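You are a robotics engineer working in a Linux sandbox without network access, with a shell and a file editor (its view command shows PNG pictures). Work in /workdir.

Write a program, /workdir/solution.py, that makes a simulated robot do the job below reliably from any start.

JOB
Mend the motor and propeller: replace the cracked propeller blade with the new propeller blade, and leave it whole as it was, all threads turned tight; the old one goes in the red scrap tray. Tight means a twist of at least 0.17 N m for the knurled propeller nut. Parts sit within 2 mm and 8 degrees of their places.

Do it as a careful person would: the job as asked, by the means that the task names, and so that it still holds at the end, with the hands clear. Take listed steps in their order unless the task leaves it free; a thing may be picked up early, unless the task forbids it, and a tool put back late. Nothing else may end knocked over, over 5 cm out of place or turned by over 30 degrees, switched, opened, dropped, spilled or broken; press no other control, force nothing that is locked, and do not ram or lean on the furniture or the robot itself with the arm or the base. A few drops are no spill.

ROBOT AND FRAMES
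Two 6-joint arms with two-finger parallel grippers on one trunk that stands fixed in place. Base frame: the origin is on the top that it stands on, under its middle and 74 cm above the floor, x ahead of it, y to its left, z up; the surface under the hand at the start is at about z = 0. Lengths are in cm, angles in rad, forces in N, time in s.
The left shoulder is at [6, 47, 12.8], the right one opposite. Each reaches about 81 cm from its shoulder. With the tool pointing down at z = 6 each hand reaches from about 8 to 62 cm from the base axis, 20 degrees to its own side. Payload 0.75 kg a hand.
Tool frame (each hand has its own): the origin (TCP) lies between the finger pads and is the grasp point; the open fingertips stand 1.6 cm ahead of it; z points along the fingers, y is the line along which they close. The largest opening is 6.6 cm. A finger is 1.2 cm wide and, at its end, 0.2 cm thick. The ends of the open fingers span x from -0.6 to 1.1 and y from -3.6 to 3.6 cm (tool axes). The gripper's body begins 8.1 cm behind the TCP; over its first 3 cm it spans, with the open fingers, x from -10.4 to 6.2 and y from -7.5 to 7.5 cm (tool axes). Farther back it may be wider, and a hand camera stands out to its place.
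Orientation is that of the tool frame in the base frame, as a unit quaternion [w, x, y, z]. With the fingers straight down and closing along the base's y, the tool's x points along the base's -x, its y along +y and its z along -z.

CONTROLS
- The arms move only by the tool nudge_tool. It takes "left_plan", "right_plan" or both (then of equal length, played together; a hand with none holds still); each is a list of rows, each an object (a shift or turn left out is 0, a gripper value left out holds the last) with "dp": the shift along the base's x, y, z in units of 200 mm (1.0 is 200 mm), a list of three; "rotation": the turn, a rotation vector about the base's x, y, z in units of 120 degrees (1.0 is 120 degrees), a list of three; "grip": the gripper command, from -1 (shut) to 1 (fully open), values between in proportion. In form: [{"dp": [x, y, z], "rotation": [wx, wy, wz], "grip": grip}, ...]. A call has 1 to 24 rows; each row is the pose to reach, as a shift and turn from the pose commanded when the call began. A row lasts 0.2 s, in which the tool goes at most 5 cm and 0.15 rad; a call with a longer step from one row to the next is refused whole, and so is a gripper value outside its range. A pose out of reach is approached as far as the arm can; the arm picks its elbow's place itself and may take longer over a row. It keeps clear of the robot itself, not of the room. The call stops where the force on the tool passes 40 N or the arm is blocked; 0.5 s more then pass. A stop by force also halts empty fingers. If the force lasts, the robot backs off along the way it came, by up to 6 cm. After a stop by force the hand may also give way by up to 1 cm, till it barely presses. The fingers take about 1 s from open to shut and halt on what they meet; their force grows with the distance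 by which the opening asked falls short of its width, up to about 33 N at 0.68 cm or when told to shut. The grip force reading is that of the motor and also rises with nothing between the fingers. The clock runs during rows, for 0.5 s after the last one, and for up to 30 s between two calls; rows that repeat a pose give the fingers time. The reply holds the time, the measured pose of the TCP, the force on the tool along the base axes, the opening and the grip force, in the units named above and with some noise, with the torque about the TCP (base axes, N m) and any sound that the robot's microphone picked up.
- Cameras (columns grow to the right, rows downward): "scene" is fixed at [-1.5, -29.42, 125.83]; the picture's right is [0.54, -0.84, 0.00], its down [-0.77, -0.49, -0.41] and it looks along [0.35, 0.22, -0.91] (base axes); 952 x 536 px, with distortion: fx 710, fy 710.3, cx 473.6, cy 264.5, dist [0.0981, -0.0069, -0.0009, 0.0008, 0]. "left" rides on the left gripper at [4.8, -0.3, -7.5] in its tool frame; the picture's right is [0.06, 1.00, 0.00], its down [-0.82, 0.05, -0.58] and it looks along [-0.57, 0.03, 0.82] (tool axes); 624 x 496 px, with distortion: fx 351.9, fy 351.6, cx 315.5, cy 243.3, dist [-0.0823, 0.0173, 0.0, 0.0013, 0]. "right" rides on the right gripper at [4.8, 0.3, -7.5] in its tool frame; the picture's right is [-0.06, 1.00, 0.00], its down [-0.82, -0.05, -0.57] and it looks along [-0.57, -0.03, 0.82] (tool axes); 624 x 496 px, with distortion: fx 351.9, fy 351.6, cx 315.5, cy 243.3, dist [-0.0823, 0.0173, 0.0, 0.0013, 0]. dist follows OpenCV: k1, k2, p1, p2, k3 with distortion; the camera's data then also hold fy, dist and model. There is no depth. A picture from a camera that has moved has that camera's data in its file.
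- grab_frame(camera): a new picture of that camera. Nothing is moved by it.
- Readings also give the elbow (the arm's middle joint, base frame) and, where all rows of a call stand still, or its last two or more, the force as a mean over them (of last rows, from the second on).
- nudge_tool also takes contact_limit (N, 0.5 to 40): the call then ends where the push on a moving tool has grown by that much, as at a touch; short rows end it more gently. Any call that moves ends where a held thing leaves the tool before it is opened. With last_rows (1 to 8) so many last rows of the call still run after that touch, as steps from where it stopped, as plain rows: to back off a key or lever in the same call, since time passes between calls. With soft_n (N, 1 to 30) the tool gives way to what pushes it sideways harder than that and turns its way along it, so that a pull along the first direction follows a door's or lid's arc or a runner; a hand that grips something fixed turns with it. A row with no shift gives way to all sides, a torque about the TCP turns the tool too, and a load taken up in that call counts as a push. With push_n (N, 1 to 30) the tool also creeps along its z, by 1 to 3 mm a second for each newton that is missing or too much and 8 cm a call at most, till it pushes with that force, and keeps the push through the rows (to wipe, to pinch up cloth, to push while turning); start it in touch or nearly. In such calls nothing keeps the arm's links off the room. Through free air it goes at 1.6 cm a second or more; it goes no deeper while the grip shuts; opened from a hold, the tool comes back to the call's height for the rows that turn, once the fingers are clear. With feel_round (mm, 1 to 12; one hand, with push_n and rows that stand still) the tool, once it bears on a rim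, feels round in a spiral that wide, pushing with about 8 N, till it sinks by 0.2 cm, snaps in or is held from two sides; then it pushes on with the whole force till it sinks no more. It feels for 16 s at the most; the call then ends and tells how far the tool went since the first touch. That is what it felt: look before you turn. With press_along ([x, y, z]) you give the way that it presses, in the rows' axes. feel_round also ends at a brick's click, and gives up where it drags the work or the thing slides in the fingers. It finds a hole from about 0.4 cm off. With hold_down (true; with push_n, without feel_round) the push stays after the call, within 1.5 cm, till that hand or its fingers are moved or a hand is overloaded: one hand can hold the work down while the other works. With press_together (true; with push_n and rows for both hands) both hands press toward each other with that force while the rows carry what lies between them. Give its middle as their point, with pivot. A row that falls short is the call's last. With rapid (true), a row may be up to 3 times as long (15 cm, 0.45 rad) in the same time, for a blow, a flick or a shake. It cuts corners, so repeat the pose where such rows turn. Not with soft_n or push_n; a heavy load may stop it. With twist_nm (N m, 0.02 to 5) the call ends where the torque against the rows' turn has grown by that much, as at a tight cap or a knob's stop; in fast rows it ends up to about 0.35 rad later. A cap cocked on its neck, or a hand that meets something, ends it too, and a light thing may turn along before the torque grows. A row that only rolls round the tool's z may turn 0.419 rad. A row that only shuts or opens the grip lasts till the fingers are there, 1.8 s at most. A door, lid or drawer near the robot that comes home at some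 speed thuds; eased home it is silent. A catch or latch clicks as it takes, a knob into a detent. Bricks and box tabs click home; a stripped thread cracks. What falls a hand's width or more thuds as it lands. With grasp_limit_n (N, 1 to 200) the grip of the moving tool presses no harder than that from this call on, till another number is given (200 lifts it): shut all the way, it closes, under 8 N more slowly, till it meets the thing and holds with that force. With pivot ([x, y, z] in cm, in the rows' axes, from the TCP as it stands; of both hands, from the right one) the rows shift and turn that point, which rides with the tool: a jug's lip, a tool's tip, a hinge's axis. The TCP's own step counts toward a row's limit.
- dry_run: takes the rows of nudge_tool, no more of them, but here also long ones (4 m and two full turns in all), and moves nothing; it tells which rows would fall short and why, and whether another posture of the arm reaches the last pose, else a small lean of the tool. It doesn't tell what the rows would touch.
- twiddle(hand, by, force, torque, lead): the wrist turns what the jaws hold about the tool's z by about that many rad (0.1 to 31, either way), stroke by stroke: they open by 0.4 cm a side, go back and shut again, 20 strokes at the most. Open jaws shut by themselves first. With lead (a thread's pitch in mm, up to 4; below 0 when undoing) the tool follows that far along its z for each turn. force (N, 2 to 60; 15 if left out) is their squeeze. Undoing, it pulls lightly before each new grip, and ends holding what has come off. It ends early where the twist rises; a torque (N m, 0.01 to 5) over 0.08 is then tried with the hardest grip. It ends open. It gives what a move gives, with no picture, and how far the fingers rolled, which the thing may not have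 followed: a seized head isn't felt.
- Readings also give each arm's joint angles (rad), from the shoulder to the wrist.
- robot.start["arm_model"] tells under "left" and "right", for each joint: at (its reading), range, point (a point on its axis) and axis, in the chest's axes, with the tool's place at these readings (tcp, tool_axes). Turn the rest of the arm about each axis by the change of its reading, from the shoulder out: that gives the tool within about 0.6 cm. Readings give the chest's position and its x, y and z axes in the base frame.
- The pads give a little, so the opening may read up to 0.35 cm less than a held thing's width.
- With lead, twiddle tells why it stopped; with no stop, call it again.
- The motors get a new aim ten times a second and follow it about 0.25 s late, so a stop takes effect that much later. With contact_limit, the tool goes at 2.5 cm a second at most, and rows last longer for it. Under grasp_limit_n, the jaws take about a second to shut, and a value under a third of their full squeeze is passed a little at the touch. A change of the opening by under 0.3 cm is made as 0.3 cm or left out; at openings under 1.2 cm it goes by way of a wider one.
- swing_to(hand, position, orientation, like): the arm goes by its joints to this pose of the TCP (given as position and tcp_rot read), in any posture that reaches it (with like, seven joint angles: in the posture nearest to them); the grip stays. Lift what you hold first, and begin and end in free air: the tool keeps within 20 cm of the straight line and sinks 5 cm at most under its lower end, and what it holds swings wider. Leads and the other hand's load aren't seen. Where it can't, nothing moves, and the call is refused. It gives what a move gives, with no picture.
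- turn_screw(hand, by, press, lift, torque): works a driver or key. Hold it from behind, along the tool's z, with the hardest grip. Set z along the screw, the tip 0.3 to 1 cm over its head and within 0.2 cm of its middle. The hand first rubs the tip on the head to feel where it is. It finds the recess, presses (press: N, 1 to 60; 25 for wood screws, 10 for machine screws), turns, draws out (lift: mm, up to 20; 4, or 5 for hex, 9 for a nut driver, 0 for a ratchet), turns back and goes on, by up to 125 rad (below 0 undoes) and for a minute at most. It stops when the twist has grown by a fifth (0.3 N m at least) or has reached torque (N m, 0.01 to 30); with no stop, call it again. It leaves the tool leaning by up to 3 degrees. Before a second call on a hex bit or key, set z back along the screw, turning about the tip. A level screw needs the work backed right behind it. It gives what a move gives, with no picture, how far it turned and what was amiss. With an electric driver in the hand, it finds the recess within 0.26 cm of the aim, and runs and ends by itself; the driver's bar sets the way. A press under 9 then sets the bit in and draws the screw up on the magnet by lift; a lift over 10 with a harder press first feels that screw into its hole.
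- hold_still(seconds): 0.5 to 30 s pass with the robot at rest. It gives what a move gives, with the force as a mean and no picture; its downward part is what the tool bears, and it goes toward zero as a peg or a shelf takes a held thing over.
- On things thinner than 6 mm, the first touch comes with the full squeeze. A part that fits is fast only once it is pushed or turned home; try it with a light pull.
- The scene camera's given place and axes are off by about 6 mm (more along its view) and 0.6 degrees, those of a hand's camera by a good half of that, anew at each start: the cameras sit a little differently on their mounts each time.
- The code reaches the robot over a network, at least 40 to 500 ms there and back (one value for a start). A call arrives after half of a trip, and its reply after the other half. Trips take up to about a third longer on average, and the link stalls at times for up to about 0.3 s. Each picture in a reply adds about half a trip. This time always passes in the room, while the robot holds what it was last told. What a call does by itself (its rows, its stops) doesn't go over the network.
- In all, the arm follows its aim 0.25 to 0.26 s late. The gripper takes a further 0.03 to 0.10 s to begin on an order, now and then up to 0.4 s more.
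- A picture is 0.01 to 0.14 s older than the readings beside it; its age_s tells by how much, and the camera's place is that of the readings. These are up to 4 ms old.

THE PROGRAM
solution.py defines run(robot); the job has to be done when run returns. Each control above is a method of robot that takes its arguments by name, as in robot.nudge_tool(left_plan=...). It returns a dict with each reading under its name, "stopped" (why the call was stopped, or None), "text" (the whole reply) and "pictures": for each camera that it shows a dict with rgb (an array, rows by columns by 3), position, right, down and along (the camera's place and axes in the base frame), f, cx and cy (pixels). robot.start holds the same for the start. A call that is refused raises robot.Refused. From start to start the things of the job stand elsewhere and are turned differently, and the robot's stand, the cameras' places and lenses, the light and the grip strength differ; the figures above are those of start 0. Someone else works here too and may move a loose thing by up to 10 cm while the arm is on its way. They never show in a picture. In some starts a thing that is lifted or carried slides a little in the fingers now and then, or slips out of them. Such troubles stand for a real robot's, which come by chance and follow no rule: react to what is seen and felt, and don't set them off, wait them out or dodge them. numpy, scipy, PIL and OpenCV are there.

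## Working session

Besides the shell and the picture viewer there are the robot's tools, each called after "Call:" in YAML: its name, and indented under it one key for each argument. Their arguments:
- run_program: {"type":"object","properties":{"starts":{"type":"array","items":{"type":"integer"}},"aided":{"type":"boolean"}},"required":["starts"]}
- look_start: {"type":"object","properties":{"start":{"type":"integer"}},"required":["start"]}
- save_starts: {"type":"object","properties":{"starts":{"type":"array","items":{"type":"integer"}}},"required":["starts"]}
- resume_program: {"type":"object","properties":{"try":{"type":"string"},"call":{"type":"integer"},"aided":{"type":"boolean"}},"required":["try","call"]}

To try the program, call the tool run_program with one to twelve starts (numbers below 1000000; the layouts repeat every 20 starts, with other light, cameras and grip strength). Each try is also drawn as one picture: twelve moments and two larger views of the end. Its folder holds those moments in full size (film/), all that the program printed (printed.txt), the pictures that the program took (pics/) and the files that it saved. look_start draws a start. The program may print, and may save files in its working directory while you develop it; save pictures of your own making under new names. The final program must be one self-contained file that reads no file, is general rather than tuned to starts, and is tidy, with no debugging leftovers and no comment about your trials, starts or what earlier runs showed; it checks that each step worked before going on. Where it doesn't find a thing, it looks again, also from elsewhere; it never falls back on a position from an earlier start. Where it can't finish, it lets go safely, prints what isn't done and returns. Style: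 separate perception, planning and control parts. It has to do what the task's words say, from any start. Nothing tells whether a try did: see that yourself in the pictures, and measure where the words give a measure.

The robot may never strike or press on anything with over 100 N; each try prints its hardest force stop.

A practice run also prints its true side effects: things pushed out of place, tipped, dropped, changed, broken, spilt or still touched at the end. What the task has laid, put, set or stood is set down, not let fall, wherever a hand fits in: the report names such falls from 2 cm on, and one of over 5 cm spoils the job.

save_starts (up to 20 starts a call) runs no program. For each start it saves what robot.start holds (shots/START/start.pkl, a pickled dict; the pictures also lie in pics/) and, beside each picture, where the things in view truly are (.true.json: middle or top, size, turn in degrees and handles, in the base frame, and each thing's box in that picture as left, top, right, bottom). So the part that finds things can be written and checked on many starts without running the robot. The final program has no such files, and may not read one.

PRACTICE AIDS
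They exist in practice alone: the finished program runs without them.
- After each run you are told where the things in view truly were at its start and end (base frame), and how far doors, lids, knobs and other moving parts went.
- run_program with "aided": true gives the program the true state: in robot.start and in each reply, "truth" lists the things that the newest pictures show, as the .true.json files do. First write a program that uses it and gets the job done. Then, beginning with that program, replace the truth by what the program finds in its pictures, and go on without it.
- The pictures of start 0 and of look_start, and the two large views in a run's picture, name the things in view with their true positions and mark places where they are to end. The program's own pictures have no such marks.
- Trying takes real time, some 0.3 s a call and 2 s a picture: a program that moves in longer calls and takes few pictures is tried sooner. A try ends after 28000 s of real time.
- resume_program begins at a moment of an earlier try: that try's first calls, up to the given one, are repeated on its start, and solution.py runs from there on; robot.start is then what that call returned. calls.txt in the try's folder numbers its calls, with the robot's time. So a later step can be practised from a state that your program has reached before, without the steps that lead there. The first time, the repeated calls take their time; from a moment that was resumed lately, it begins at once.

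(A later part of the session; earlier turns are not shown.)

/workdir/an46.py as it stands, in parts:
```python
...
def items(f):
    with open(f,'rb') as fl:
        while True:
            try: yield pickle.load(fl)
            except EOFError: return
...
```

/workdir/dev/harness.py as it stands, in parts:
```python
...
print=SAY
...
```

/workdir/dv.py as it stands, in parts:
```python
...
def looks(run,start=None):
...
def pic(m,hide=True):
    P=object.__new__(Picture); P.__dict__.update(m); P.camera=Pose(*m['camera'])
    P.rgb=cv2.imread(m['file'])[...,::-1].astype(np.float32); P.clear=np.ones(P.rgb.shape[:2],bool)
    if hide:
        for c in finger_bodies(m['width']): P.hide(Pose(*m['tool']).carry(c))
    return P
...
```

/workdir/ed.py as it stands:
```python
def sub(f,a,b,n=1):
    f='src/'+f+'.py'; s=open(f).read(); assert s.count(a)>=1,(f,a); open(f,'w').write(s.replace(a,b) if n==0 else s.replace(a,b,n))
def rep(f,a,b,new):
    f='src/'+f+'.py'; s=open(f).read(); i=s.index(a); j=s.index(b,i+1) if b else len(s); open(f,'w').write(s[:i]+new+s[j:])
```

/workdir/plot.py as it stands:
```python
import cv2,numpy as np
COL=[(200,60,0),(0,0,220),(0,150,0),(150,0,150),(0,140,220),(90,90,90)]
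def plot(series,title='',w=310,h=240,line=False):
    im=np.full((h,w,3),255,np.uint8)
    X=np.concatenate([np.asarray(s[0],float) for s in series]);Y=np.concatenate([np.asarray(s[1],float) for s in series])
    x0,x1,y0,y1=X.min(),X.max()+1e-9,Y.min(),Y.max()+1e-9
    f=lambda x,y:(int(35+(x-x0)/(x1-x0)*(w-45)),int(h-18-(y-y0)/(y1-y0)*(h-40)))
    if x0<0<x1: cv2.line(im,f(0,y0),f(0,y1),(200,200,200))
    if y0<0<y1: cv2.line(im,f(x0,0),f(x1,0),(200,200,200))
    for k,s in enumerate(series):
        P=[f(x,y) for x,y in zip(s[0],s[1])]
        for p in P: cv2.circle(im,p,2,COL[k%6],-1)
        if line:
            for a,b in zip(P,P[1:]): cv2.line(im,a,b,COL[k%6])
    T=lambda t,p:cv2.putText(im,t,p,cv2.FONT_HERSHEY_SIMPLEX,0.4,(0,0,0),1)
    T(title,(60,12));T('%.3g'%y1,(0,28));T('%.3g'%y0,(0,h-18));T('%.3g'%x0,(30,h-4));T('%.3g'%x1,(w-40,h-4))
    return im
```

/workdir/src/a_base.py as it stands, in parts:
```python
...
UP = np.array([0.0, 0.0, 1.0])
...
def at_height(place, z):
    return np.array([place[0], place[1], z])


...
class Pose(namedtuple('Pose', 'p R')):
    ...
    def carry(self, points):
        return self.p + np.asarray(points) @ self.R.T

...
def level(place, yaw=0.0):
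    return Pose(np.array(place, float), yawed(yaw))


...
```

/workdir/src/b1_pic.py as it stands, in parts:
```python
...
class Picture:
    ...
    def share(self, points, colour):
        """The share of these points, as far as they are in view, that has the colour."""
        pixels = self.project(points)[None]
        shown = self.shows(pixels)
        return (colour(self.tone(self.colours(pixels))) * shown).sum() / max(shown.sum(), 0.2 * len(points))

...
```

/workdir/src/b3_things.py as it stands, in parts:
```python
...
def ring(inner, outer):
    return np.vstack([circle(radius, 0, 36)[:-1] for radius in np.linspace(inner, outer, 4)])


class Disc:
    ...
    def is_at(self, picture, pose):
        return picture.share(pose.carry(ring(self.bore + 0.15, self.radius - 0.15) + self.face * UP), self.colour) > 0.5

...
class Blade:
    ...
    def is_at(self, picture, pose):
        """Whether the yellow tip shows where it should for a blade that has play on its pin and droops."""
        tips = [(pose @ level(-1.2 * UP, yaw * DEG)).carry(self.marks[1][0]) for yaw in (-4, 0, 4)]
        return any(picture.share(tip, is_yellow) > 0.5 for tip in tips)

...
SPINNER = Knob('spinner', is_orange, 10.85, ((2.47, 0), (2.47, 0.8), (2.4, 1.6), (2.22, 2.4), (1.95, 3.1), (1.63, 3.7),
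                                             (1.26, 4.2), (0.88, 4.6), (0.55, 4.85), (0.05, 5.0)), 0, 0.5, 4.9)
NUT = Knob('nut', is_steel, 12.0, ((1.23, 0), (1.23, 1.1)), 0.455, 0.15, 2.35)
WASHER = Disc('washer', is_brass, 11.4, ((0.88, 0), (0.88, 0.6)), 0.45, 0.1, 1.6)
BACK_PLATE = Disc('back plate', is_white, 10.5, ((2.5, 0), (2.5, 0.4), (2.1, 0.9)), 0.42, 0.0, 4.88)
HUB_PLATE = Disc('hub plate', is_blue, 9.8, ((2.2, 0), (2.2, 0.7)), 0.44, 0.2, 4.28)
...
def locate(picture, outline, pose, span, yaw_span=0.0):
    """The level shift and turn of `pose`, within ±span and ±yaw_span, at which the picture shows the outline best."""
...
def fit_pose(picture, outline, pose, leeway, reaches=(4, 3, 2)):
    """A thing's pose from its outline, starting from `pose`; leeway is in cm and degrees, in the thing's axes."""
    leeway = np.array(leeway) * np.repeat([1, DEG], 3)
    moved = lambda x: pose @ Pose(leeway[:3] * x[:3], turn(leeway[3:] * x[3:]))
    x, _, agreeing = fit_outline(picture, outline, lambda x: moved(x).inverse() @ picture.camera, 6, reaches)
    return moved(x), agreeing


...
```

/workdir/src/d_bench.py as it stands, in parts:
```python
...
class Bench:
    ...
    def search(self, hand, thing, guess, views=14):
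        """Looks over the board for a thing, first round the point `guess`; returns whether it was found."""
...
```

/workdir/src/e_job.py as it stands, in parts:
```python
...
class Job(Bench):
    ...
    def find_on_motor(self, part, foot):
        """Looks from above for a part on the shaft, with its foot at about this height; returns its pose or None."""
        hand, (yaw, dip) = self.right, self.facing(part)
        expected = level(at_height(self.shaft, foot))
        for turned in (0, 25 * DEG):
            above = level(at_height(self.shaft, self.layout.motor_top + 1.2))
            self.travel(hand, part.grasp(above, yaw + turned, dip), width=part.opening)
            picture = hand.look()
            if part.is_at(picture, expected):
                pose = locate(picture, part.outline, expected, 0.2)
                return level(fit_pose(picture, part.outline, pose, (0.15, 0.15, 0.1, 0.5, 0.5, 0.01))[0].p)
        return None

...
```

```bash
cd /workdir && python3 cl.py 074_start166 152-218 left | awk 'NR%3==0' ; grep -h "on motor washer" runs/07[034]_start*/log.txt runs/063*/log.txt | cut -d'[' -f2 | tr -d ']' | paste - - - - - -; cat src/c_arm.py
```

```text
154 nudge  t218 [32.99, -0.15, 6.52] q6 0.103 F [0.3, -1.3, 16.6] M [-0.25, -0.12, 0.05] w 4.13 32.6 
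157 nudge  t222 [32.99, -0.14, 6.52] q6 0.103 F [-0.2, -1.3, 17.1] M [-0.19, -0.1, 0.03] w 4.13 32.4 
160 nudge  t227 [33.0, -0.13, 6.44] q6 0.113 F [2.2, -2.1, 14.4] M [-0.39, -0.08, 0.02] w 4.13 32.9 
163 nudge  t232 [33.01, -0.11, 6.41] q6 0.103 F [0.1, -0.2, 15.5] M [-0.21, -0.08, 0.03] w 4.13 32.6 
166 nudge  t237 [32.96, -0.13, 6.35] q6 0.112 F [-0.2, -1.8, 15.5] M [-0.2, 0.02, 0.07] w 4.13 32.5 
169 nudge  t242 [32.96, -0.13, 6.35] q6 0.112 F [1.2, -1.5, 16.5] M [-0.2, 0.04, 0.01] w 4.13 32.5 
172 nudge  t246 [32.94, -0.14, 6.38] q6 0.099 F [-0.1, -2.0, 15.8] M [-0.03, 0.05, -0.01] w 4.13 32.1 
175 nudge  t251 [32.96, -0.12, 6.34] q6 0.117 F [1.0, -0.4, 16.0] M [-0.19, 0.25, 0.01] w 4.13 33.1 
178 nudge  t256 [32.95, -0.12, 6.34] q6 0.115 F [0.0, -1.7, 15.9] M [-0.14, 0.17, 0.03] w 4.13 32.5 
181 nudge  t261 [32.95, -0.12, 6.33] q6 0.119 F [0.6, -2.0, 16.3] M [-0.25, 0.16, 0.05] w 4.13 32.5 
184 nudge  t266 [32.95, -0.12, 6.34] q6 0.113 F [0.7, -0.9, 16.3] M [-0.18, 0.14, 0.0] w 4.13 32.7 
187 nudge  t271 [32.94, -0.14, 6.37] q6 0.105 F [-0.6, -1.3, 17.0] M [0.06, 0.1, 0.01] w 4.13 32.2 
190 nudge  t275 [32.95, -0.12, 6.33] q6 0.12 F [0.4, -1.8, 16.1] M [-0.23, 0.2, 0.03] w 4.13 32.2 
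193 nudge  t279 [32.94, -0.12, 6.34] q6 0.115 F [0.5, -1.4, 16.5] M [-0.18, 0.19, 0.04] w 4.13 32.9 
196 nudge  t284 [32.95, -0.12, 6.33] q6 0.119 F [-0.1, -1.0, 15.2] M [-0.24, 0.21, 0.02] w 4.13 32.3 
199 nudge  t292 [32.94, -0.12, 6.33] q6 0.119 F [0.2, 0.3, 16.3] M [-0.26, 0.21, 0.01] w 4.13 32.8 
203 nudge  t295 [32.95, -0.11, 6.33] q6 0.119 F [0.0, -0.8, 15.6] M [-0.23, 0.2, 0.0] w 4.13 33.1 
206 nudge  t298 [32.94, -0.11, 6.33] q6 0.119 F [0.0, -1.8, 16.1] M [-0.23, 0.19, 0.02] w 4.13 33.0 
209 nudge  t301 [32.95, -0.11, 6.33] q6 0.119 F [-0.3, -0.4, 14.8] M [-0.21, 0.22, 0.01] w 4.13 32.3 
212 nudge  t309 [32.95, -0.11, 6.33] q6 0.119 F [0.3, -1.7, 14.9] M [-0.22, 0.22, 0.09] w 4.13 32.6 
216 nudge  t312 [32.95, -0.11, 6.33] q6 0.119 F [-0.3, 0.2, 15.0] M [-0.18, 0.21, 0.03] w 4.13 33.3 
-0.01 -0.02 11.54	-0.01  0.02 11.59	 0.12 -0.11 11.47	 0.01 -0.01 11.53	-0.   -0.1  11.56	 0.04 -0.05 11.56
 0.04 -0.04 11.48	-0.02 -0.01 11.56	-0.07  0.02 11.53	-0.02 -0.   11.52	 0.16  0.06 11.53	-0.04  0.02 11.55
 0.04  0.12 11.54	-0.01  0.01 11.51	 0.16 -0.09 11.52	-0.    0.03 11.6 	-0.08  0.06 11.51	 0.    0.02 11.46
-0.1  -0.1  11.53	-0.09 -0.07 11.53	-0.    0.02 11.56	-0.08  0.02 11.54	 0.04  0.14 11.61	-0.03 -0.03 11.52
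 0.23 -0.   11.7 	 0.06  0.02 11.66	-0.07  0.09 11.58	-0.04  0.03 11.58	-0.14 -0.03 11.56	 0.03 -0.   11.55
 0.05  0.05 11.62	-0.03  0.03 11.54	-0.07  0.06 11.55	-0.01  0.01 11.55	-0.06 -0.04 11.55	 0.02  0.02 11.53
 0.02  0.02 11.53	-0.04  0.05 11.58	 0.01  0.05 11.57	-0.03  0.04 11.65	 0.02 -0.11 11.56	-0.03  0.01 11.49
-0.03  0.08 11.57	-0.11  0.05 11.6 	-0.08 -0.12 11.5 	-0.05  0.03 11.58	-0.11 -0.08 11.54	-0.07 -0.01 11.54
-0.02  0.07 11.56	-0.04  0.01 11.57	   217 on motor washer None	-0.03  0.09 11.54	-0.03  0.02 11.6 	-0.1  -0.05 11.52
-0.01 -0.   11.48	-0.03  0.13 11.46	-0.08 -0.01 11.52	-0.13 -0.09 11.51	-0.08  0.06 11.52	 0.13 -0.04 11.59
-0.03  0.03 11.54	 0.03  0.07 11.61	 0.04 -0.08 11.57	-0.06 -0.2  11.52	 0.03 -0.06 11.55	 0.09 -0.12 11.49
-0.05 -0.02 11.49	-0.    0.12 11.63	-0.04  0.06 11.68	 0.16 -0.02 11.58	 0.01  0.07 11.59	 0.01  0.14 11.53
-0.   -0.01 11.51	-0.05  0.1  11.61	-0.03  0.03 11.6 	-0.05  0.   11.55	-0.07  0.02 11.56	-0.01 -0.14 11.52
-0.09  0.02 11.59	 0.07 -0.02 11.55	-0.03  0.02 11.56	 0.02  0.14 11.51	-0.02  0.01 11.58	-0.04  0.06 11.53
-0.06  0.02 11.54	-0.06  0.07 11.6 	-0.    0.04 11.6 	-0.1   0.02 11.62	-0.09  0.03 11.6 	-0.11  0.06 11.58
-0.08 -0.03 11.52	-0.06 -0.   11.63	 0.    0.02 11.62			
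# ---------------------------------------------------------------------------
# Control: arms and hands
# ---------------------------------------------------------------------------
class Chain:
    """Kinematics of one arm in the base frame."""
    JOINTS = [0, 1, 3, 4, 5, 6]
    SWIVEL = 1.35                       # the first joint's angle at which the elbow comes too near the trunk
    BEND = 0.2                          # the elbow's least angle at which the arm still follows well

    def __init__(self, start, side):
        model, chest = start['arm_model'][side], np.array(start['chest position'])
        self.home = np.array(model['at'])[self.JOINTS]
        self.range = np.array(model['range'])[self.JOINTS]
        self.range[0] = np.clip(self.range[0], -self.SWIVEL, self.SWIVEL)
        self.range[2, 0] = max(self.range[2, 0], self.BEND)
        self.points = np.array(model['point'])[self.JOINTS] + chest
        self.axes = unit(np.array(model['axis'])[self.JOINTS])
        self.tcp = np.array(model['tcp']) + chest
        self.tool = Rotation.from_matrix(np.array(model['tool_axes']).T).as_matrix()
        self.roll_sign = np.sign(self.axes[5] @ self.tool[:, 2])

    def forward(self, q):
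        """The tool's pose and the Jacobian."""
        axes, points, R, t = [], [], np.eye(3), np.zeros(3)
        for axis, point, own in zip(self.axes, self.points, turn(self.axes * (q - self.home)[:, None])):
            axes.append(R @ axis)
            points.append(R @ point + t)
            t, R = t + R @ (point - own @ point), R @ own
        p = R @ self.tcp + t
        return Pose(p, R @ self.tool), np.vstack([np.cross(axes, p - np.array(points)).T, np.transpose(axes)])

    def pose(self, q):
        return self.forward(q)[0]

    def solve(self, pose, q, shoulder_fixed=False):
        """Joint angles near q for a pose; with a fixed shoulder the place counts before the axes."""
        q, weight = np.array(q, float), np.repeat([1.0, 1.0 if shoulder_fixed else 20.0], 3)
        for _ in range(40):
            now, J = self.forward(q)
            J = J * weight[:, None]
            if shoulder_fixed:
                J[:, 1] = 0
            error = np.r_[pose.p - now.p, turn_of(pose.R @ now.R.T)] * weight
            step = np.linalg.solve(J.T @ J + 0.02 * np.eye(6), J.T @ error)
            q += step * min(1.0, 0.25 / (np.abs(step).max() + 1e-12))
            if np.abs(step).max() < 2e-5:
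                break
        return q


class Arm:
    """One arm, moved in the rig frame with its joints' friction and offsets made good."""
    DEAD_BAND = np.array([0.002, 0.0, 0.0, 0.002, 0.0, 0.002])
    STIFFNESS = np.repeat([25000.0, 11000.0], 3)    # N cm a radian
    FRICTION = 110.0                    # of the shoulder, in N cm
    WRIST = 20.0                        # its distance behind the TCP
    TOUCH = 3.5                         # the least push that stands out from the noise
    BEARING = 9.0                       # an upward force that friction alone does not account for

    def __init__(self, robot, side):
        self.robot, self.side = robot, side
        self.chain = Chain(robot.start, side)
        self.other = None               # the robot's other arm
        self.thing = self.held = None   # what the hand carries, and its pose in the tool frame
        self.errors = np.zeros(9)       # joint offsets, then the rig's x, y and yaw in the base frame
        self.take(robot.start)
        self.reset_aim()

    def take(self, reply):
        read = lambda name: reply[f'{self.side}_{name}']
        w, x, y, z = read('tcp_rot')
        self.q = self.chain.solve(Pose(np.array(read('position')), Rotation.from_quat([x, y, z, w]).as_matrix()),
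                                  np.array(read('joint angles'))[Chain.JOINTS])
        self.width, self.force, self.moment = read('gripper_width'), np.array(read('ft_force')), np.array(read('moment'))
        self.heard = reply.get('heard') or ''

    def reset_aim(self):
        """Takes the command to be the one that just keeps the arm where it is."""
        self.trim = np.zeros(6)         # how far each joint's command has to lead
        self.way = np.zeros(6)          # the way each joint was last sent
        self.aim = self.chain.pose(self.q + self.sag(self.q))

    def pose_at(self, q, errors=None):
        errors = self.errors if errors is None else errors
        return level(at_height(errors[6:8], 0), errors[8]).inverse() @ self.chain.pose(q + errors[:6])

    def joints_for(self, pose, near, shoulder_fixed=False):
        return self.chain.solve(self.rig @ pose, near + self.errors[:6], shoulder_fixed) - self.errors[:6]

    @property
    def rig(self):
        """The rig's pose in the base frame."""
        return level(at_height(self.errors[6:8], 0), self.errors[8])

    @property
    def pose(self):
        return self.pose_at(self.q)

    @property
    def pinch(self):
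        return self.pose.carry(PINCH)

    @property
    def shoulder(self):
        return self.rig.inverse().carry(self.chain.points[0])

    @property
    def push(self):
        """The upward force on a sinking tool as the shoulder feels it; the elbow's friction does not show in that."""
        pose, J = self.chain.forward(self.q)
        lever = J[:3, 1] - np.cross(J[3:, 1], self.WRIST * pose.R[:, 2])
        return (lever @ self.force + self.FRICTION) / lever[2]

    def posture_for(self, pose):
        """Joint angles for a pose, with the elbow up and the forearm not turned over."""
        near = self.chain.home.copy()
        near[0] = bearing(pose.p - self.shoulder) * np.sign(self.chain.axes[0, 2])
        if pose.R[2, 2] > -0.7:
            near[1:] = 0.4, 2.1, 0, -0.8, 0
        near[5] = wrapped(near[5] + self.chain.roll_sign * turn_of(self.pose_at(near).R.T @ pose.R)[2])
        q = self.joints_for(pose, near)
        if abs(wrapped(q[3])) > np.pi / 2:
            q = self.joints_for(pose, q * [1, 1, 1, 1, -1, 1] + [0, 0, 0, np.pi, 0, np.pi])
        return np.r_[q[:3], wrapped(q[3:])]

    def reaches(self, pose, margin=0.05):
        q = self.posture_for(pose)
        inside = np.all((q > self.chain.range[:, 0] + margin) & (q < self.chain.range[:, 1] - margin))
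        return inside and np.linalg.norm(self.pose_at(q).p - pose.p) < 0.05

    def within_reach(self, pose):
        """The pose, or the same leaning outward about the fingertips just as far as it takes to reach it."""
        pinch = pose.carry(PINCH)
        hinge = unit(np.cross(pinch - self.shoulder, UP))
        leaning = [pinching(pinch, turn(hinge * lean) @ pose.R) for lean in np.arange(0, 41, 2) * DEG]
        return next(filter(self.reaches, leaning), pose)

    def sag(self, q):
        """The part of the command that bears the arm's weight."""
        return np.array([0, -0.00047, -0.0001, 0, 0, 0]) * np.linalg.norm((self.chain.pose(q).p - self.chain.points[0])[:2])

    def lead(self, q):
        """Command minus joint angles at rest; the shoulder's friction grows with the weight that it bears."""
        sag = self.sag(q)
        return sag + self.way * (self.DEAD_BAND - sag * [0, 0.85, 0, 0, 0, 0]) + self.trim

    def anchor(self):
        """Gives the arm an absolute command, from which the later shifts are counted."""
        self.reset_aim()
        x, y, z, w = Rotation.from_matrix(self.aim.R).as_quat()
        self.take(self.robot.swing_to(hand=self.side, position=self.aim.p.tolist(), orientation=[w, x, y, z]))

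    def play(self, poses, width=None, **options):
        """Sends commanded poses, given in the base frame, as rows; returns False if the robot stopped on the way."""
        for first in range(0, len(poses), 24):
            part = poses[first:first + 24]
            rows = [{'dp': ((p - self.aim.p) / 20).tolist(),
                     'rotation': (turn_of(R @ self.aim.R.T) / (120 * DEG)).tolist()} for p, R in part]
            if width is not None:
                for row in rows:
                    row['grip'] = float(np.clip(width / 3.3 - 1, -1, 1))
            reply = self.robot.nudge_tool(**{f'{self.side}_plan': rows}, **options)
            self.aim, stopped = part[-1], reply['stopped'] or ''
            for arm in (self, self.other):
                arm.take(reply)
                if stopped:
                    arm.reset_aim()
            if self.thing and not self.carries:
                raise Mishap('a part has slipped out of the fingers')
            if stopped:
                return False
        return True

    def follow(self, path, shoulder_fixed=False, learn=True, rest=0, **options):
        """Leads the joints through a list of angles."""
        poses, last, previous = [], self.q, self.aim
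        for q in path:
            moving = np.abs(q - last) > 0.001
            self.way = np.where(moving, np.sign(q - last), self.way)
            last = np.where(moving, q, last)
            if shoulder_fixed:
                self.way[1] = 0
            pose = self.chain.pose(q + self.lead(q))
            poses += between(previous, pose, 4.8, 0.145)
            previous = pose
        done = self.play(poses + poses[-1:] * rest, **options)
        if done and np.linalg.norm(self.pose_at(path[-1]).p - self.pose.p) > 3 and np.linalg.norm(self.force) < 15:
            self.anchor()
        elif done and learn:
            self.trim = np.clip(self.trim + 0.35 * np.clip(path[-1] - self.q, -0.02, 0.02), -0.04, 0.04)
        return done

    def trace(self, poses, shoulder_fixed=False, **options):
        """Leads the tool through a list of poses."""
        path = [self.q]
        for pose in poses:
            path.append(self.joints_for(pose, path[-1], shoulder_fixed))
        return self.follow(path[1:], shoulder_fixed, **options)

    def move(self, pose, step=3.0, **options):
        """A straight move; a short one leaves the shoulder where it sticks if the tool stays true enough."""
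        lean = turn_of(self.pose_at(self.joints_for(pose, self.q, True)).R @ pose.R.T)
        fixed = np.linalg.norm(pose.p - self.pose.p) < 4 and np.linalg.norm(lean) < 0.8 * DEG
        return self.trace(between(self.pose, pose, step, 0.12), fixed, **options)

    def swing(self, pose, **options):
        """A move by the joints, which is safe where the wrist passes through straight or has far to roll."""
        goal = self.posture_for(pose)
        count = int(np.abs(goal - self.q).max() / 0.1) + 1
        return self.follow([self.q + (goal - self.q) * k / count for k in range(1, count + 1)], **options)

    def settle(self, pose, across=0.1, upright=0.1, tries=10, **options):
        """Moves to a pose, or as low as the hand can go there, and corrects until the readings agree with it."""
        goal = pose
        for left in range(tries, -1, -1):
            if self.force[2] > self.BEARING and 0 < self.pose.p[2] - pose.p[2] < 0.5:
                goal = Pose(at_height(pose.p, self.pose.p[2] + 0.03), pose.R)
            error = goal.p - self.pose.p
            if (np.linalg.norm(error[:2]) < across and abs(error[2]) < upright
                    and np.linalg.norm(turn_of(goal.R @ self.pose.R.T)) < 1.5 * DEG):
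                return
            if not left or not self.move(goal, rest=1, **{'step': 1.5, **options}):
                break
        if np.linalg.norm(pose.p - self.pose.p) > 0.7:
            raise Mishap(f'the {self.side} hand does not get to its place')

    def ease(self, p, across, push=TOUCH):
        """Lowers the TCP to p with the shoulder alone, while the wrist keeps it in line with p to within `across`.

        Returns False if the hand bears on something with this push, or sets off a sound, before it is there.
        """
        command = self.chain.solve(self.aim, self.q)
        for _ in range(45):
            error = self.rig.R @ (p - self.pose.p)
            slack = (0.3 * self.sag(self.q) + self.q - command)[1]
            if error[2] > 0 or slack < -0.03 - 0.002 * push:
                break
            if np.linalg.norm(error[:2]) > across / 2:
                slope = self.chain.forward(self.q + self.errors[:6])[1]
                command[3:5] += np.clip(0.3 * np.linalg.solve(slope[:2, 3:5], error[:2]), -0.005, 0.005)
            if np.linalg.norm(error[:2]) < across:
                command[1] += max(slack, 0.005)
            if not self.play([self.chain.pose(command)] * 2) or self.push > push or self.heard:
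                break
        return self.pose.p[2] < p[2]

    def bear_down(self, force):
        """Presses straight down, with about this force, on the fixed thing that the hand holds."""
        command = self.q + self.sag(self.q) - force * self.chain.forward(self.q)[1][2] / self.STIFFNESS
        command[1] += 0.014 * (force > 0)
        self.play(between(self.aim, self.chain.pose(command), 1.0, 0.1))

    def roll(self, angle, step=0.4, **options):
        """Turns the last joint alone."""
        count = int(abs(angle) / step) + 1
        poses = [self.aim @ level(np.zeros(3), angle * k / count) for k in range(1, count + 1)]
        half = count // 2 if abs(angle) > 3 else 0
        return (not half or self.play(poses[:half], **options)) and self.play(poses[half:], **options)

    def grip(self, width):
        self.thing = self.held = None
        self.play([self.aim], width)

    def rise(self, height, **options):
        self.move(self.pose.shifted(height * UP), learn=False, **options)

    @property
    def carries(self):
        return self.thing is not None and self.width > self.thing.gone

    @property
    def carried(self):
        """The pose of the thing in the hand."""
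        return self.pose @ self.held

    @property
    def load(self):
        """Points, in the tool frame, on the outline of what the hand carries."""
        return self.held.carry(self.thing.body) if self.thing else np.zeros((0, 3))


class Hand(Arm):
    """An arm that learns from its camera where it truly is."""
    DRIFT = np.diag(np.r_[[0.004] * 6, 0.03, 0.03, 0.001] ** 2)

    def __init__(self, robot, side):
        super().__init__(robot, side)
        self.mount = given_mount(side)
        self.brown = None               # the board's colour in this camera
        self.spread = np.diag(np.r_[[0.04] * 6, 1.5, 1.5, 0.06] ** 2)
        read, shown = self.chain.pose(self.q), Picture(robot.start['pictures'][side]).camera @ self.mount.inverse()
        self.bias = Pose(read.p - shown.p, read.R @ shown.R.T)

    def snap(self):
        """A new picture, placed in the rig frame; its camera data also tell how far the arm has crept."""
        picture = Picture(self.robot.grab_frame(camera=self.side)['pictures'][self.side])
        shown = picture.camera @ given_mount(self.side).inverse()
        self.q = self.chain.solve(Pose(shown.p + self.bias.p, self.bias.R @ shown.R), self.q)
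        picture.camera = self.pose @ self.mount
        picture.balance(self.brown)
        return picture

    def find_bearings(self):
        """Finds the camera's seat on the hand and the rig's place, both from one picture; returns whether that worked."""
        picture = self.snap()
        mount = find_mount(picture, self.side, self.width)
        if mount is None:
            return False
        self.mount, picture.camera = mount, self.pose @ mount
        axis = find_rig(picture, [35, 0], 35)
        if axis is None:
            return False
        self.errors[6:8], self.brown = axis[:2], picture.brown
        self.look(fresh_rig_outline, (50, 35, 20, 12, 6, 3, 3))
        return True

    def look(self, outline=rig_outline, reaches=(12, 6, 3, 3)):
        """A new picture with the fingers hidden; the rig's edges in it correct the hand's pose."""
        picture, root = self.snap(), np.linalg.cholesky(self.spread + self.DRIFT)
        for corners in finger_bodies(self.width):
            picture.hide(self.pose.carry(corners))
        camera = lambda x: self.pose_at(self.q, self.errors + root @ x) @ self.mount
        x, spread, picture.agreeing = fit_outline(picture, outline, camera, 9, reaches)
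        picture.camera = camera(x)
        self.errors, self.spread = self.errors + root @ x, root @ spread @ root.T
        return picture
```

```bash
cd /workdir && cat > an51.py <<'E'
exec(open('dv.py').read())
import re
from multiprocessing import Pool
parts={p.name:p for p in (SPINNER,NUT,WASHER,BACK_PLATE,HUB_PLATE)}
key={'spinner':'orange spinner','nut':'knurled propeller nut','washer':'brass washer','back plate':'white spinner back plate','hub plate':'blue hub plate'}
def one(d):
    run,st=d.split('/')[1].split('_start'); A=looks(run,st); shaft=np.zeros(3); out=[]
    for l in open(d+'/log.txt'):
        m=re.match(r'\s+(\d+) held .* shaft \[(.*)\]',l)
        if m: shaft=np.array(m[2].split(),float)
        m=re.match(r'\s+(\d+) on motor (.*) (\[(.*)\]|None)',l)
        if not m: continue
        n=int(m[1]); name=m[2].split(' [')[0].strip(); 
        m2=re.search(r'\[(.*)\]',l); old=np.array(m2[1].split(),float) if m2 else None
        part=parts[name]; P=pic(A[n]); T={t['name']:t for t in A[n]['truth']}
        if key[name] not in T or 'motor stand' not in T: continue
        tr=np.array(T[key[name]]['centre'])-np.r_[T['motor stand']['centre'][:2],part.height/2]
        foot=part.seat if part is not NUT else tr[2]
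        e=level(at_height(shaft,foot)); res=[]
        for span in (0.2,0.4):
            q=locate(P,part.outline,e,span); f=fit_pose(P,part.outline,q,(0.15,0.15,0.1,0.5,0.5,0.01))[0]
            res.append((f.p,P.share(q.carry(ring(part.bore+.15,part.radius-.15)+part.face*UP),part.colour)))
        s0=P.share(e.carry(ring(part.bore+.15,part.radius-.15)+part.face*UP),part.colour)
        out.append((d,n,name,s0,res[1][1],res[0][0]-tr,res[1][0]-tr))
        if name=='nut' and old is not None: shaft=old
    return out
ds=sorted(glob.glob('runs/07[034]_start*'))
with Pool(8) as p: R=sum(p.map(one,ds),[])
for name in parts:
    r=[x for x in R if x[2]==name]
    print(name,len(r),'share0 min',np.sort([x[3] for x in r])[:3],'share1 min',np.sort([x[4] for x in r])[:3],'err0',np.sort([np.hypot(*x[5][:2]) for x in r])[-3:],'err1',np.sort([np.hypot(*x[6][:2]) for x in r])[-3:])
for x in R:
    if np.linalg.norm(x[5]-x[6])>0.06: print(*x)
E
nproc; time python3 an51.py
```

```text
2
spinner 67 share0 min [0.87 0.89 0.9 ] share1 min [0.9  0.9  0.92] err0 [0.14 0.14 0.14] err1 [0.14 0.14 0.14]
nut 102 share0 min [0.96 0.97 0.97] share1 min [0.97 0.97 0.98] err0 [0.15 0.15 0.16] err1 [0.15 0.15 0.16]
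washer 69 share0 min [0.46 0.73 0.74] share1 min [0.84 0.91 0.92] err0 [0.12 0.14 0.16] err1 [0.12 0.14 0.16]
back plate 68 share0 min [0.86 0.87 0.87] share1 min [0.86 0.88 0.88] err0 [0.12 0.13 0.14] err1 [0.12 0.13 0.14]
hub plate 68 share0 min [0.85 0.89 0.9 ] share1 min [0.9  0.9  0.91] err0 [0.15 0.15 0.17] err1 [0.15 0.15 0.17]
real	0m9.349s
user	0m17.733s
sys	0m0.487s
```

```bash
cd /workdir && python3 - <<'E'
exec(open('ed.py').read())
sub('e_job',"""            if part.is_at(picture, expected):
                pose = locate(picture, part.outline, expected, 0.2)
                return""","""            pose = locate(picture, part.outline, expected, 0.4)
            if part.is_at(picture, pose):
                return""")
E
cat an44.py; python3 an44.py 074 stator; python3 an44.py 074 "orange spinner"
```

```text
import pickle,sys,glob,re,numpy as np
def items(f):
    with open(f,'rb') as fl:
        while True:
            try: yield pickle.load(fl)
            except EOFError: return
for d in sorted(glob.glob('runs/'+sys.argv[1]+'*')):
    steps=[(int(m[1]),int(m[2])) for m in re.finditer(r'^\[(\d+)\].*#(\d+)',open(d+'/log.txt').read(),re.M)]
    out=[];last=None
    for L in items(d+'/looks.pkl'):
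        k=max(s for s,n in steps if n<L['n'])
        for t in L['truth'] or []:
            if sys.argv[2] in t['name'] and 'yaw' in t:
                if last is None or abs(t['yaw']-last)>=1 or k!=lk: out.append(f"{k}:{t['yaw']:.0f}")
                last,lk=t['yaw'],k
    print(d[-8:],' '.join(out))
start164 4:-90 5:-90 6:-90 7:-89 8:-89 9:-89 17:-89 18:-89 18:-90 20:-91 21:-91
start165 4:-90 5:-89 6:-89 7:-89 8:-89 9:-89 17:-90 18:-90 18:-89 20:-89 20:-90 21:-90 21:-89
start166 4:-90 5:-90 6:-90 6:-89 7:-89
start167 4:-90 5:-90 6:-90 6:-89 7:-89 8:-89 9:-89 17:-89 18:-89 18:-90 20:-91 21:-91
start168 4:-89 5:-89 6:-89 7:-89 8:-89 9:-89 17:-90 18:-90 20:-90 20:-91 21:-91
start169 4:-89 5:-89 6:-89 6:-88 7:-88 8:-88 9:-88 17:-88 18:-88 18:-87 20:-87 20:-88 21:-88
start170 4:-90 5:-89 6:-89 7:-89 8:-89 9:-89 17:-88 18:-88 20:-88 21:-88
start171 4:-90 5:-90 6:-90 7:-90 8:-90 9:-90 17:-89 18:-89 18:-88 20:-88 21:-88
start172 4:-89 5:-89 6:-89 7:-89 8:-89 9:-89 17:-89 18:-89 20:-90 21:-90
start173 4:-90 5:-90 6:-90 7:-90 8:-90 9:-90 17:-90 18:-90 18:-91 18:-93 20:-93 20:-104 21:-104
start174 4:-89 5:-89 6:-89 7:-89 8:-89 9:-89 17:-89 18:-89 20:-90 21:-90
start175 4:-90 5:-89 6:-89 7:-89 8:-89 9:-89 17:-89 18:-89 18:-88 18:-89 18:-90 20:-91 21:-91
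start164 0:-90 1:-90 2:-90 3:-90 3:28 4:28 4:29 5:30 5:29 6:29 7:29 8:29 9:29 10:29 11:29 12:29 14:29 15:29 16:29 17:29 18:29 20:29 21:29 21:-91 21:-89
start165 0:-90 1:-90 2:-90 3:-90 3:28 4:28 5:31 6:30 7:30 8:30 9:30 10:30 11:30 12:30 14:30 15:30 16:30 17:30 18:30 20:30 21:30 21:-93 21:-92
start166 0:-90 1:-90 2:-90 3:-90 3:25 4:25 4:22 5:26 6:26 7:26
start167 0:-90 1:-90 2:-90 3:-90 3:30 4:30 4:33 5:33 6:32 7:32 8:32 9:32 10:32 11:32 12:32 14:32 15:32 16:32 17:32 18:32 20:32 21:32 21:-86 21:-83
start168 0:-90 1:-90 2:-90 3:-90 3:30 4:30 4:31 5:31 6:31 7:31 8:31 9:31 10:31 11:31 12:31 14:31 15:31 16:31 17:31 18:31 20:31 21:31 21:-93 21:-91
start169 0:-90 1:-90 2:-90 3:-90 3:29 4:29 5:31 6:30 7:30 8:30 9:30 10:30 11:30 12:30 14:30 15:30 16:30 17:30 18:30 20:30 21:30 21:-97 21:-96
start170 0:-90 1:-90 2:-90 3:-90 3:27 4:27 5:29 6:29 7:29 8:29 9:29 10:29 11:29 12:29 14:29 15:29 16:29 17:29 18:29 20:29 21:29 21:-92 21:-91
start171 0:-90 1:-90 2:-90 3:-90 3:25 4:25 5:25 5:26 6:26 7:26 8:26 9:26 10:26 11:26 12:26 14:26 15:26 16:26 17:26 18:26 20:26 21:26 21:-92 21:-91
start172 0:-90 1:-90 2:-90 3:-90 3:30 4:30 4:32 5:32 6:32 7:32 8:32 9:32 10:32 11:32 12:32 14:32 15:32 16:32 17:32 18:32 20:32 21:32 21:-89 21:-88
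start173 0:-90 1:-90 2:-90 3:-90 3:30 4:30 5:30 5:40 6:40 7:40 8:40 9:40 10:40 11:40 12:40 14:40 15:40 16:40 17:40 18:40 20:40 21:40 21:-72 21:-71
start174 0:-90 1:-90 2:-90 3:-90 3:30 4:30 4:32 5:32 5:33 6:32 7:32 8:32 9:32 10:32 11:32 12:32 14:32 15:32 16:32 17:32 18:32 20:32 21:32 21:-93 21:-92
start175 0:-90 1:-90 2:-90 3:-90 3:28 4:28 5:31 6:31 7:31 8:31 9:31 10:31 11:31 12:31 14:31 15:31 16:31 17:31 18:31 20:31 21:31 21:-95
```

```bash
cd /workdir && sed -n '/\[17\]/,$p' runs/074_start173/log.txt; python3 - <<'E'
exec(open('dv.py').read())
A=looks('074',173)
for n,m in A.items():
    if n>380:
        print(n,m['side'],' | '.join(f"{t['name'][-8:]} {np.array(t['centre'])} {t['yaw']:.0f} t{t['tilt']}" for t in m['truth'] if any(k in t['name'] for k in('stator','cross','bell','stand','hub ')) and 'centre' in t))
E
```

```text
[17] hold the bell again #572 t843 p60
   586 grip l 4.13
   587 bear 17 [ 1.9 -1.3 18.1]
[18] screw the nut tight #587 t870 p64
   590 see nut 3 (array([ -7.43, -18.59,   1.21]), 0)
   592 see nut 1 (array([ -7.44, -18.57,   1.24]), 0)
   599 ease False err [-0.11 -0.02  1.1 ] push 6.3 pinch [ -7.69 -18.82   1.3 ]
   599 floor [-0.01 -0.01  0.02]
   603 grip r 2.34
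   610 held [ 0.06 -0.01  1.58] [149.7  -0.1   0.6] shaft [-0.05 -0.08 13.  ]
   625 ease False err [-0.02  0.04  0.18] push 5.89 thing [-0.09 -0.05 12.68]
   636 on motor nut [-0.07  0.04 12.67]
   641 grip r 2.3
   649 grip r 2.34
   658 grip r 2.34
   665 grip r 2.34
   671 grip r 2.34
   678 grip r 2.34
   684 grip r 2.34
  STOP 685 stopped in row 6 (right hand): the torque grew by the amount asked; the commande
   687 bear 17 [ 1.5 -2.1 20.2]
   691 on motor nut [-0.11  0.03 11.95]
   696 grip r 2.38
   697 twist 0.09 0.27
   698 twist 0.19 0.36
   nut turn 37.91
[19] let go of the bell #700 t1047 p69
   702 bear 0 [-0.2  1.  -0.1]
[20] turn the propeller back #709 t1066 p69
   711 blades [ 53. 173. 293.]
   725 ease True err [-0.11 -0.05 -0.06] push -0.36 pinch [ 2.13 -5.43  8.45]
   733 blades [ 61. 181. 301.]
[21] put on the spinner #733 t1107 p72
   735 see spinner 3 (array([ -9.21, -24.1 ,   1.26]), 0)
   738 see spinner 1 (array([ -9.23, -24.13,   1.27]), 0)
   744 ease False err [-0.09 -0.19  0.79] push 3.55 pinch [ -9.46 -24.54   1.37]
   744 floor [-0.01 -0.02  0.06]
   755 grip r 4.56
   759 held [-0.04 -0.01  2.09] [-114.8    0.1    1.4] shaft [-0.11  0.03 13.  ]
   777 ease False err [0.09 0.03 0.59] push 4.8 thing [-0.04  0.01 10.94]
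  HEARD 782 snap
   782 ease False err [0.1  0.16 0.44] push 16.53 thing [-0.05  0.14 10.79]
   783 bear 0 [1.6 3.4 4.1]
   787 on motor spinner [-0.08 -0.01 10.99]
   T  | or bell [-0.1  0.1  8.8] y-92 t0 | rey hub [-0.1  0.1  9.2] y-178 t0 | blade [-6.2  0.1  9.3] y-180 t1 | blade [ 3.1 -5.1  9.3] y-58 t1 | blade [2.6 5.6 9.3] y65 t1 | d blade [12.7 -0.4  1.9] y69 t5
[22] take the hands away #787 t1182 p76
END #788 t1186 p76
391 right ss mount [33.  -1.4  4.8] -90 t0 | tor bell [32.9 -1.5  8.8] 24 t0 | ub plate [ 23.5 -14.    1.6] 26 t0 | or stand [33.  -1.4  3. ] -90 t0
393 right ss mount [33.  -1.4  4.8] -90 t0 | tor bell [32.9 -1.5  8.8] 24 t0 | ub plate [ 23.5 -14.    1.6] 26 t0 | or stand [33.  -1.4  3. ] -90 t0
420 right ss mount [33.  -1.4  4.8] -90 t0 | tor bell [32.9 -1.5  8.8] 24 t0 | ub plate [ 23.6 -14.    1.6] 26 t0 | or stand [33.  -1.4  3. ] -90 t0
433 right ss mount [33.  -1.5  4.8] -90 t0 | tor bell [33.  -1.5  8.8] 24 t0 | ub plate [ 23.6 -14.    1.6] 26 t0 | or stand [33.  -1.4  3. ] -90 t0
435 right ss mount [33.  -1.5  4.8] -90 t0 | tor bell [33.  -1.5  8.8] 24 t0 | ub plate [ 23.6 -14.    1.6] 26 t0 | or stand [33.  -1.4  3. ] -90 t0
451 right ss mount [33.  -1.5  4.8] -90 t0 | tor bell [33.  -1.5  8.8] 24 t0 | ub plate [34.2 -4.2 14.1] 26 t1 | or stand [33.  -1.4  3. ] -90 t0
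484 right ss mount [33.  -1.5  4.8] -90 t0 | tor bell [33.  -1.5  8.8] 24 t0 | ub plate [33.  -1.5 10.2] 25 t1 | or stand [33.  -1.4  3. ] -90 t0
487 right ss mount [33.  -1.5  4.8] -90 t0 | tor bell [33.  -1.5  8.8] 24 t0 | or stand [33.  -1.4  3. ] -90 t0
489 right ss mount [33.  -1.5  4.8] -90 t0 | tor bell [33.  -1.5  8.8] 24 t0 | or stand [33.  -1.4  3. ] -90 t0
499 right ss mount [33.  -1.5  4.8] -90 t0 | tor bell [33.  -1.5  8.8] 24 t0 | ub plate [33.  -1.5 10.2] 25 t1 | or stand [33.  -1.4  3. ] -90 t0
531 right ss mount [33.  -1.5  4.8] -90 t0 | tor bell [33.  -1.5  8.8] 24 t0 | or stand [33.  -1.4  3. ] -90 t0
534 right ss mount [33.  -1.5  4.8] -90 t0 | tor bell [33.  -1.5  8.8] 24 t0
537 right ss mount [33.  -1.5  4.8] -90 t0 | tor bell [33.  -1.5  8.8] 24 t0
549 right ss mount [33.  -1.5  4.8] -90 t0 | tor bell [33.  -1.5  8.8] 24 t0 | or stand [33.  -1.4  3. ] -90 t0
572 right ss mount [33.  -1.5  4.8] -90 t0 | tor bell [33.  -1.5  8.8] 24 t0 | or stand [33.  -1.4  3. ] -90 t0
575 left ss mount [33.  -1.5  4.8] -90 t0 | tor bell [33.  -1.5  8.8] 24 t0 | ub plate [33.  -1.5 10.2] 24 t0 | or stand [33.  -1.4  3. ] -90 t0
577 left ss mount [33.  -1.5  4.8] -90 t0 | tor bell [33.  -1.5  8.8] 24 t0 | ub plate [33.  -1.5 10.2] 24 t0 | or stand [33.  -1.4  3. ] -90 t0
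579 left ss mount [33.  -1.5  4.8] -90 t0 | d stator [33.  -1.5  5.6] -90 t0 | tor bell [33.  -1.5  8.8] 24 t0 | ub plate [33.  -1.5 10.2] 19 t1 | or stand [33.  -1.4  3. ] -90 t0
583 left ss mount [33.  -1.5  4.8] -90 t0 | d stator [33.  -1.5  5.6] -90 t0 | tor bell [33.  -1.5  8.8] 24 t0 | ub plate [33.  -1.5 10.2] 19 t1 | or stand [33.  -1.4  3. ] -90 t0
590 right ss mount [33.  -1.5  4.7] -90 t0 | d stator [33.  -1.5  5.6] -90 t0 | tor bell [33.  -1.5  8.8] 23 t0 | ub plate [33.  -1.5 10.2] 22 t1 | or stand [33.  -1.4  3. ] -90 t0
592 right ss mount [33.  -1.5  4.7] -90 t0 | d stator [33.  -1.5  5.6] -90 t0 | tor bell [33.  -1.5  8.8] 23 t0 | ub plate [33.  -1.5 10.2] 22 t0 | or stand [33.  -1.4  3. ] -90 t0
610 right ss mount [33.  -1.5  4.7] -90 t0 | d stator [33.  -1.5  5.6] -90 t0 | tor bell [33.  -1.5  8.8] 23 t0 | ub plate [33.  -1.5 10.2] 22 t0 | or stand [33.  -1.4  3. ] -90 t0
636 right ss mount [33.  -1.5  4.7] -90 t0 | d stator [32.9 -1.5  5.6] -91 t0 | tor bell [32.9 -1.4  8.8] 23 t0 | ub plate [32.9 -1.4 10.2] 20 t0 | or stand [33.  -1.4  3. ] -90 t0
691 right ss mount [33.  -1.4  4.7] -90 t0 | d stator [32.9 -1.4  5.6] -93 t0 | tor bell [32.8 -1.4  8.8] 18 t0 | ub plate [32.9 -1.4 10.1] 14 t0 | or stand [33.  -1.4  3. ] -90 t0
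711 right ss mount [33.  -1.4  4.8] -90 t0 | d stator [32.9 -1.4  5.6] -93 t0 | tor bell [32.9 -1.4  8.8] 18 t0 | ub plate [32.9 -1.4 10.1] 14 t0 | or stand [33.  -1.4  3. ] -90 t0
713 right ss mount [33.  -1.4  4.8] -90 t0 | d stator [32.9 -1.4  5.6] -93 t0 | tor bell [32.9 -1.4  8.8] 18 t0 | ub plate [32.9 -1.4 10.1] 14 t0 | or stand [33.  -1.4  3. ] -90 t0
733 right ss mount [33.  -1.4  4.8] -90 t0 | d stator [33.  -1.4  5.6] -104 t0 | tor bell [33.  -1.5  8.8] -93 t0 | ub plate [32.9 -1.5 10.1] -97 t0 | or stand [33.  -1.4  3. ] -90 t0
735 right ss mount [33.  -1.4  4.8] -90 t0 | d stator [33.  -1.4  5.6] -104 t0 | tor bell [33.  -1.5  8.8] -93 t0 | ub plate [32.9 -1.5 10.1] -97 t0
738 right ss mount [33.  -1.4  4.8] -90 t0 | d stator [33.  -1.4  5.6] -104 t0 | tor bell [33.  -1.5  8.8] -93 t0 | ub plate [32.9 -1.5 10.1] -97 t0
759 right ss mount [33.  -1.4  4.8] -90 t0 | d stator [33.  -1.4  5.6] -104 t0 | tor bell [33.  -1.5  8.8] -93 t0 | ub plate [32.9 -1.5 10.1] -97 t0 | or stand [33.  -1.4  3. ] -90 t0
787 right ss mount [33.  -1.4  4.8] -90 t0 | d stator [33.  -1.4  5.6] -104 t0 | tor bell [32.9 -1.4  8.8] -92 t0 | ub plate [32.9 -1.4 10.1] -96 t0 | or stand [33.  -1.4  3. ] -90 t0
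```

```bash
cd /workdir && for r in 063 070 073; do python3 an44.py $r stator | awk '{print $1,$NF}' | paste -s; done; cat src/a_base.py src/a_dims.py src/f_run.py
```

```text
start120 21:-65	start121 21:-89	start122 21:-34	start123 21:-91	start124 21:-89	start125 21:-119	start126 21:-74	start127 21:-91	start128 21:-85	start129 21:-83	start130 21:-73	start131 21:-90
start140 21:-89	start141 21:-89	start142 21:-90	start143 21:-92	start144 21:-90	start145 21:-90	start146 21:-92	start147 21:-87	start148 21:-93	start149 21:-92	start150 21:-90	start151 9:-90
start152 9:-90	start153 21:-89	start154 21:-106	start155 21:-90	start156 21:-115	start157 21:-90	start158 21:-163	start159 21:-88	start160 21:164	start161 21:-90	start162 21:-93	start163 21:-156
"""Replaces the cracked blade of a model propeller.

The right hand takes the propeller apart and builds it up again; the left hand
holds the motor bell against pulling and twisting and fetches the new blade.
All places are found with the hand cameras and are given in the rig frame: its
origin lies on the table under the motor's axis, its axes run along the board.
Lengths are in cm, angles in rad, forces in N.
"""
from collections import namedtuple
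from contextlib import suppress
from itertools import islice

import cv2
import numpy as np
from scipy.spatial.transform import Rotation

# ---------------------------------------------------------------------------
# Geometry
# ---------------------------------------------------------------------------
DEG = np.pi / 180
UP = np.array([0.0, 0.0, 1.0])


def turn(vector):
    return Rotation.from_rotvec(vector).as_matrix()


def turn_of(matrix):
    return Rotation.from_matrix(matrix).as_rotvec()


def yawed(angle):
    return turn([0, 0, angle])


def heading(angle):
    return np.array([np.cos(angle), np.sin(angle), 0.0])


def bearing(vector):
    return np.arctan2(vector[1], vector[0])


def wrapped(angle):
    return (angle + np.pi) % (2 * np.pi) - np.pi


def unit(vector):
    return vector / (np.linalg.norm(vector, axis=-1, keepdims=True) + 1e-12)


def at_height(place, z):
    return np.array([place[0], place[1], z])


def ramp(value, zero, one):
    """0 at `zero`, 1 at `one`, level beyond."""
    return np.clip((value - zero) / (one - zero), 0, 1)


def tool_facing(yaw, dip=90 * DEG):
    """Tool axes with the fingers pointing `dip` below the bearing `yaw`."""
    return yawed(yaw) @ turn([0, dip - np.pi / 2, 0]) @ np.diag([-1.0, 1.0, -1.0])


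class Pose(namedtuple('Pose', 'p R')):
    """A place and axes."""

    def __matmul__(self, other):
        return Pose(self.p + self.R @ other.p, self.R @ other.R)

    def inverse(self):
        return Pose(-self.R.T @ self.p, self.R.T)

    def shifted(self, shift):
        return Pose(self.p + shift, self.R)

    def carry(self, points):
        return self.p + np.asarray(points) @ self.R.T

    @property
    def yaw(self):
        return bearing(self.R[:, 0])


def level(place, yaw=0.0):
    return Pose(np.array(place, float), yawed(yaw))


def between(start, end, length, angle):
    """Poses that lead straight from start to end in steps no longer than this length and angle."""
    shift, spin = end.p - start.p, turn_of(end.R @ start.R.T)
    count = int(max(np.linalg.norm(shift) / length, np.linalg.norm(spin) / angle)) + 1
    return [Pose(start.p + shift * k / count, turn(spin * k / count) @ start.R) for k in range(1, count + 1)]


class Unfinished(Exception):
    """A step of the job cannot be done."""


class NoRoom(Unfinished):
    """A hand cannot get to where it is needed."""


class Mishap(Exception):
    """A step of the job has gone wrong and is worth another try."""


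# ---------------------------------------------------------------------------
# Dimensions
# ---------------------------------------------------------------------------
FINGER = np.array([[-1.574, 0.403, -2.5], [-0.101, -0.017, 1.472], [0.875, 0.032, 1.602], [1.551, 1.775, -2.0]])
PINCH = np.array([0.33, 0.0, 1.55])     # the middle between the fingertips, in the tool frame
CORNER = FINGER[2] * [1, 0, 1]          # the same for their corners on the camera's side
EMPTY, OPEN = 0.07, 6.6                 # the fingers' openings with nothing between them
BOARD = (-13.0, 21.0, 28.0)             # near edge, far edge, half width
BOARD_TOP = 1.2
BELL_WIDTH, SHAFT_WIDTH = 4.1, 0.7      # as the fingers read them
HUB_TOP = 9.8
SHAFT_TOP = 13.0
PIN = 1.36                              # a blade pin's distance from the axis
THREAD_LEAD = 0.15 / (2 * np.pi)        # cm a radian
THREAD_TURN = 38.0                      # how far the nut turns from the shaft's end to its seat
STROKE = 5.2                            # how far the wrist turns the nut at a time
TIGHT = 0.31                            # N m at the wrist: the nut's 0.17 with room for friction and noise
PROBES = (0, 0, 0.08, -0.08, 0.16, -0.16)   # shifts along the line of sight at which a fit is tried


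def pinching(point, R):
    """The tool's pose with the middle between the fingertips at `point`."""
    return Pose(point - R @ PINCH, R)


def run(robot):
    job = Job(robot)
    steps = job.steps()
    for index, (_, step) in enumerate(steps):
        try:
            job.attempt(step)
        except (Unfinished, robot.Refused) as trouble:
            print(f'Giving up: {trouble}. Not done: {"; ".join(name for name, _ in steps[index:])}.')
            job.give_up()
            return
    print('The propeller is mended.')
```

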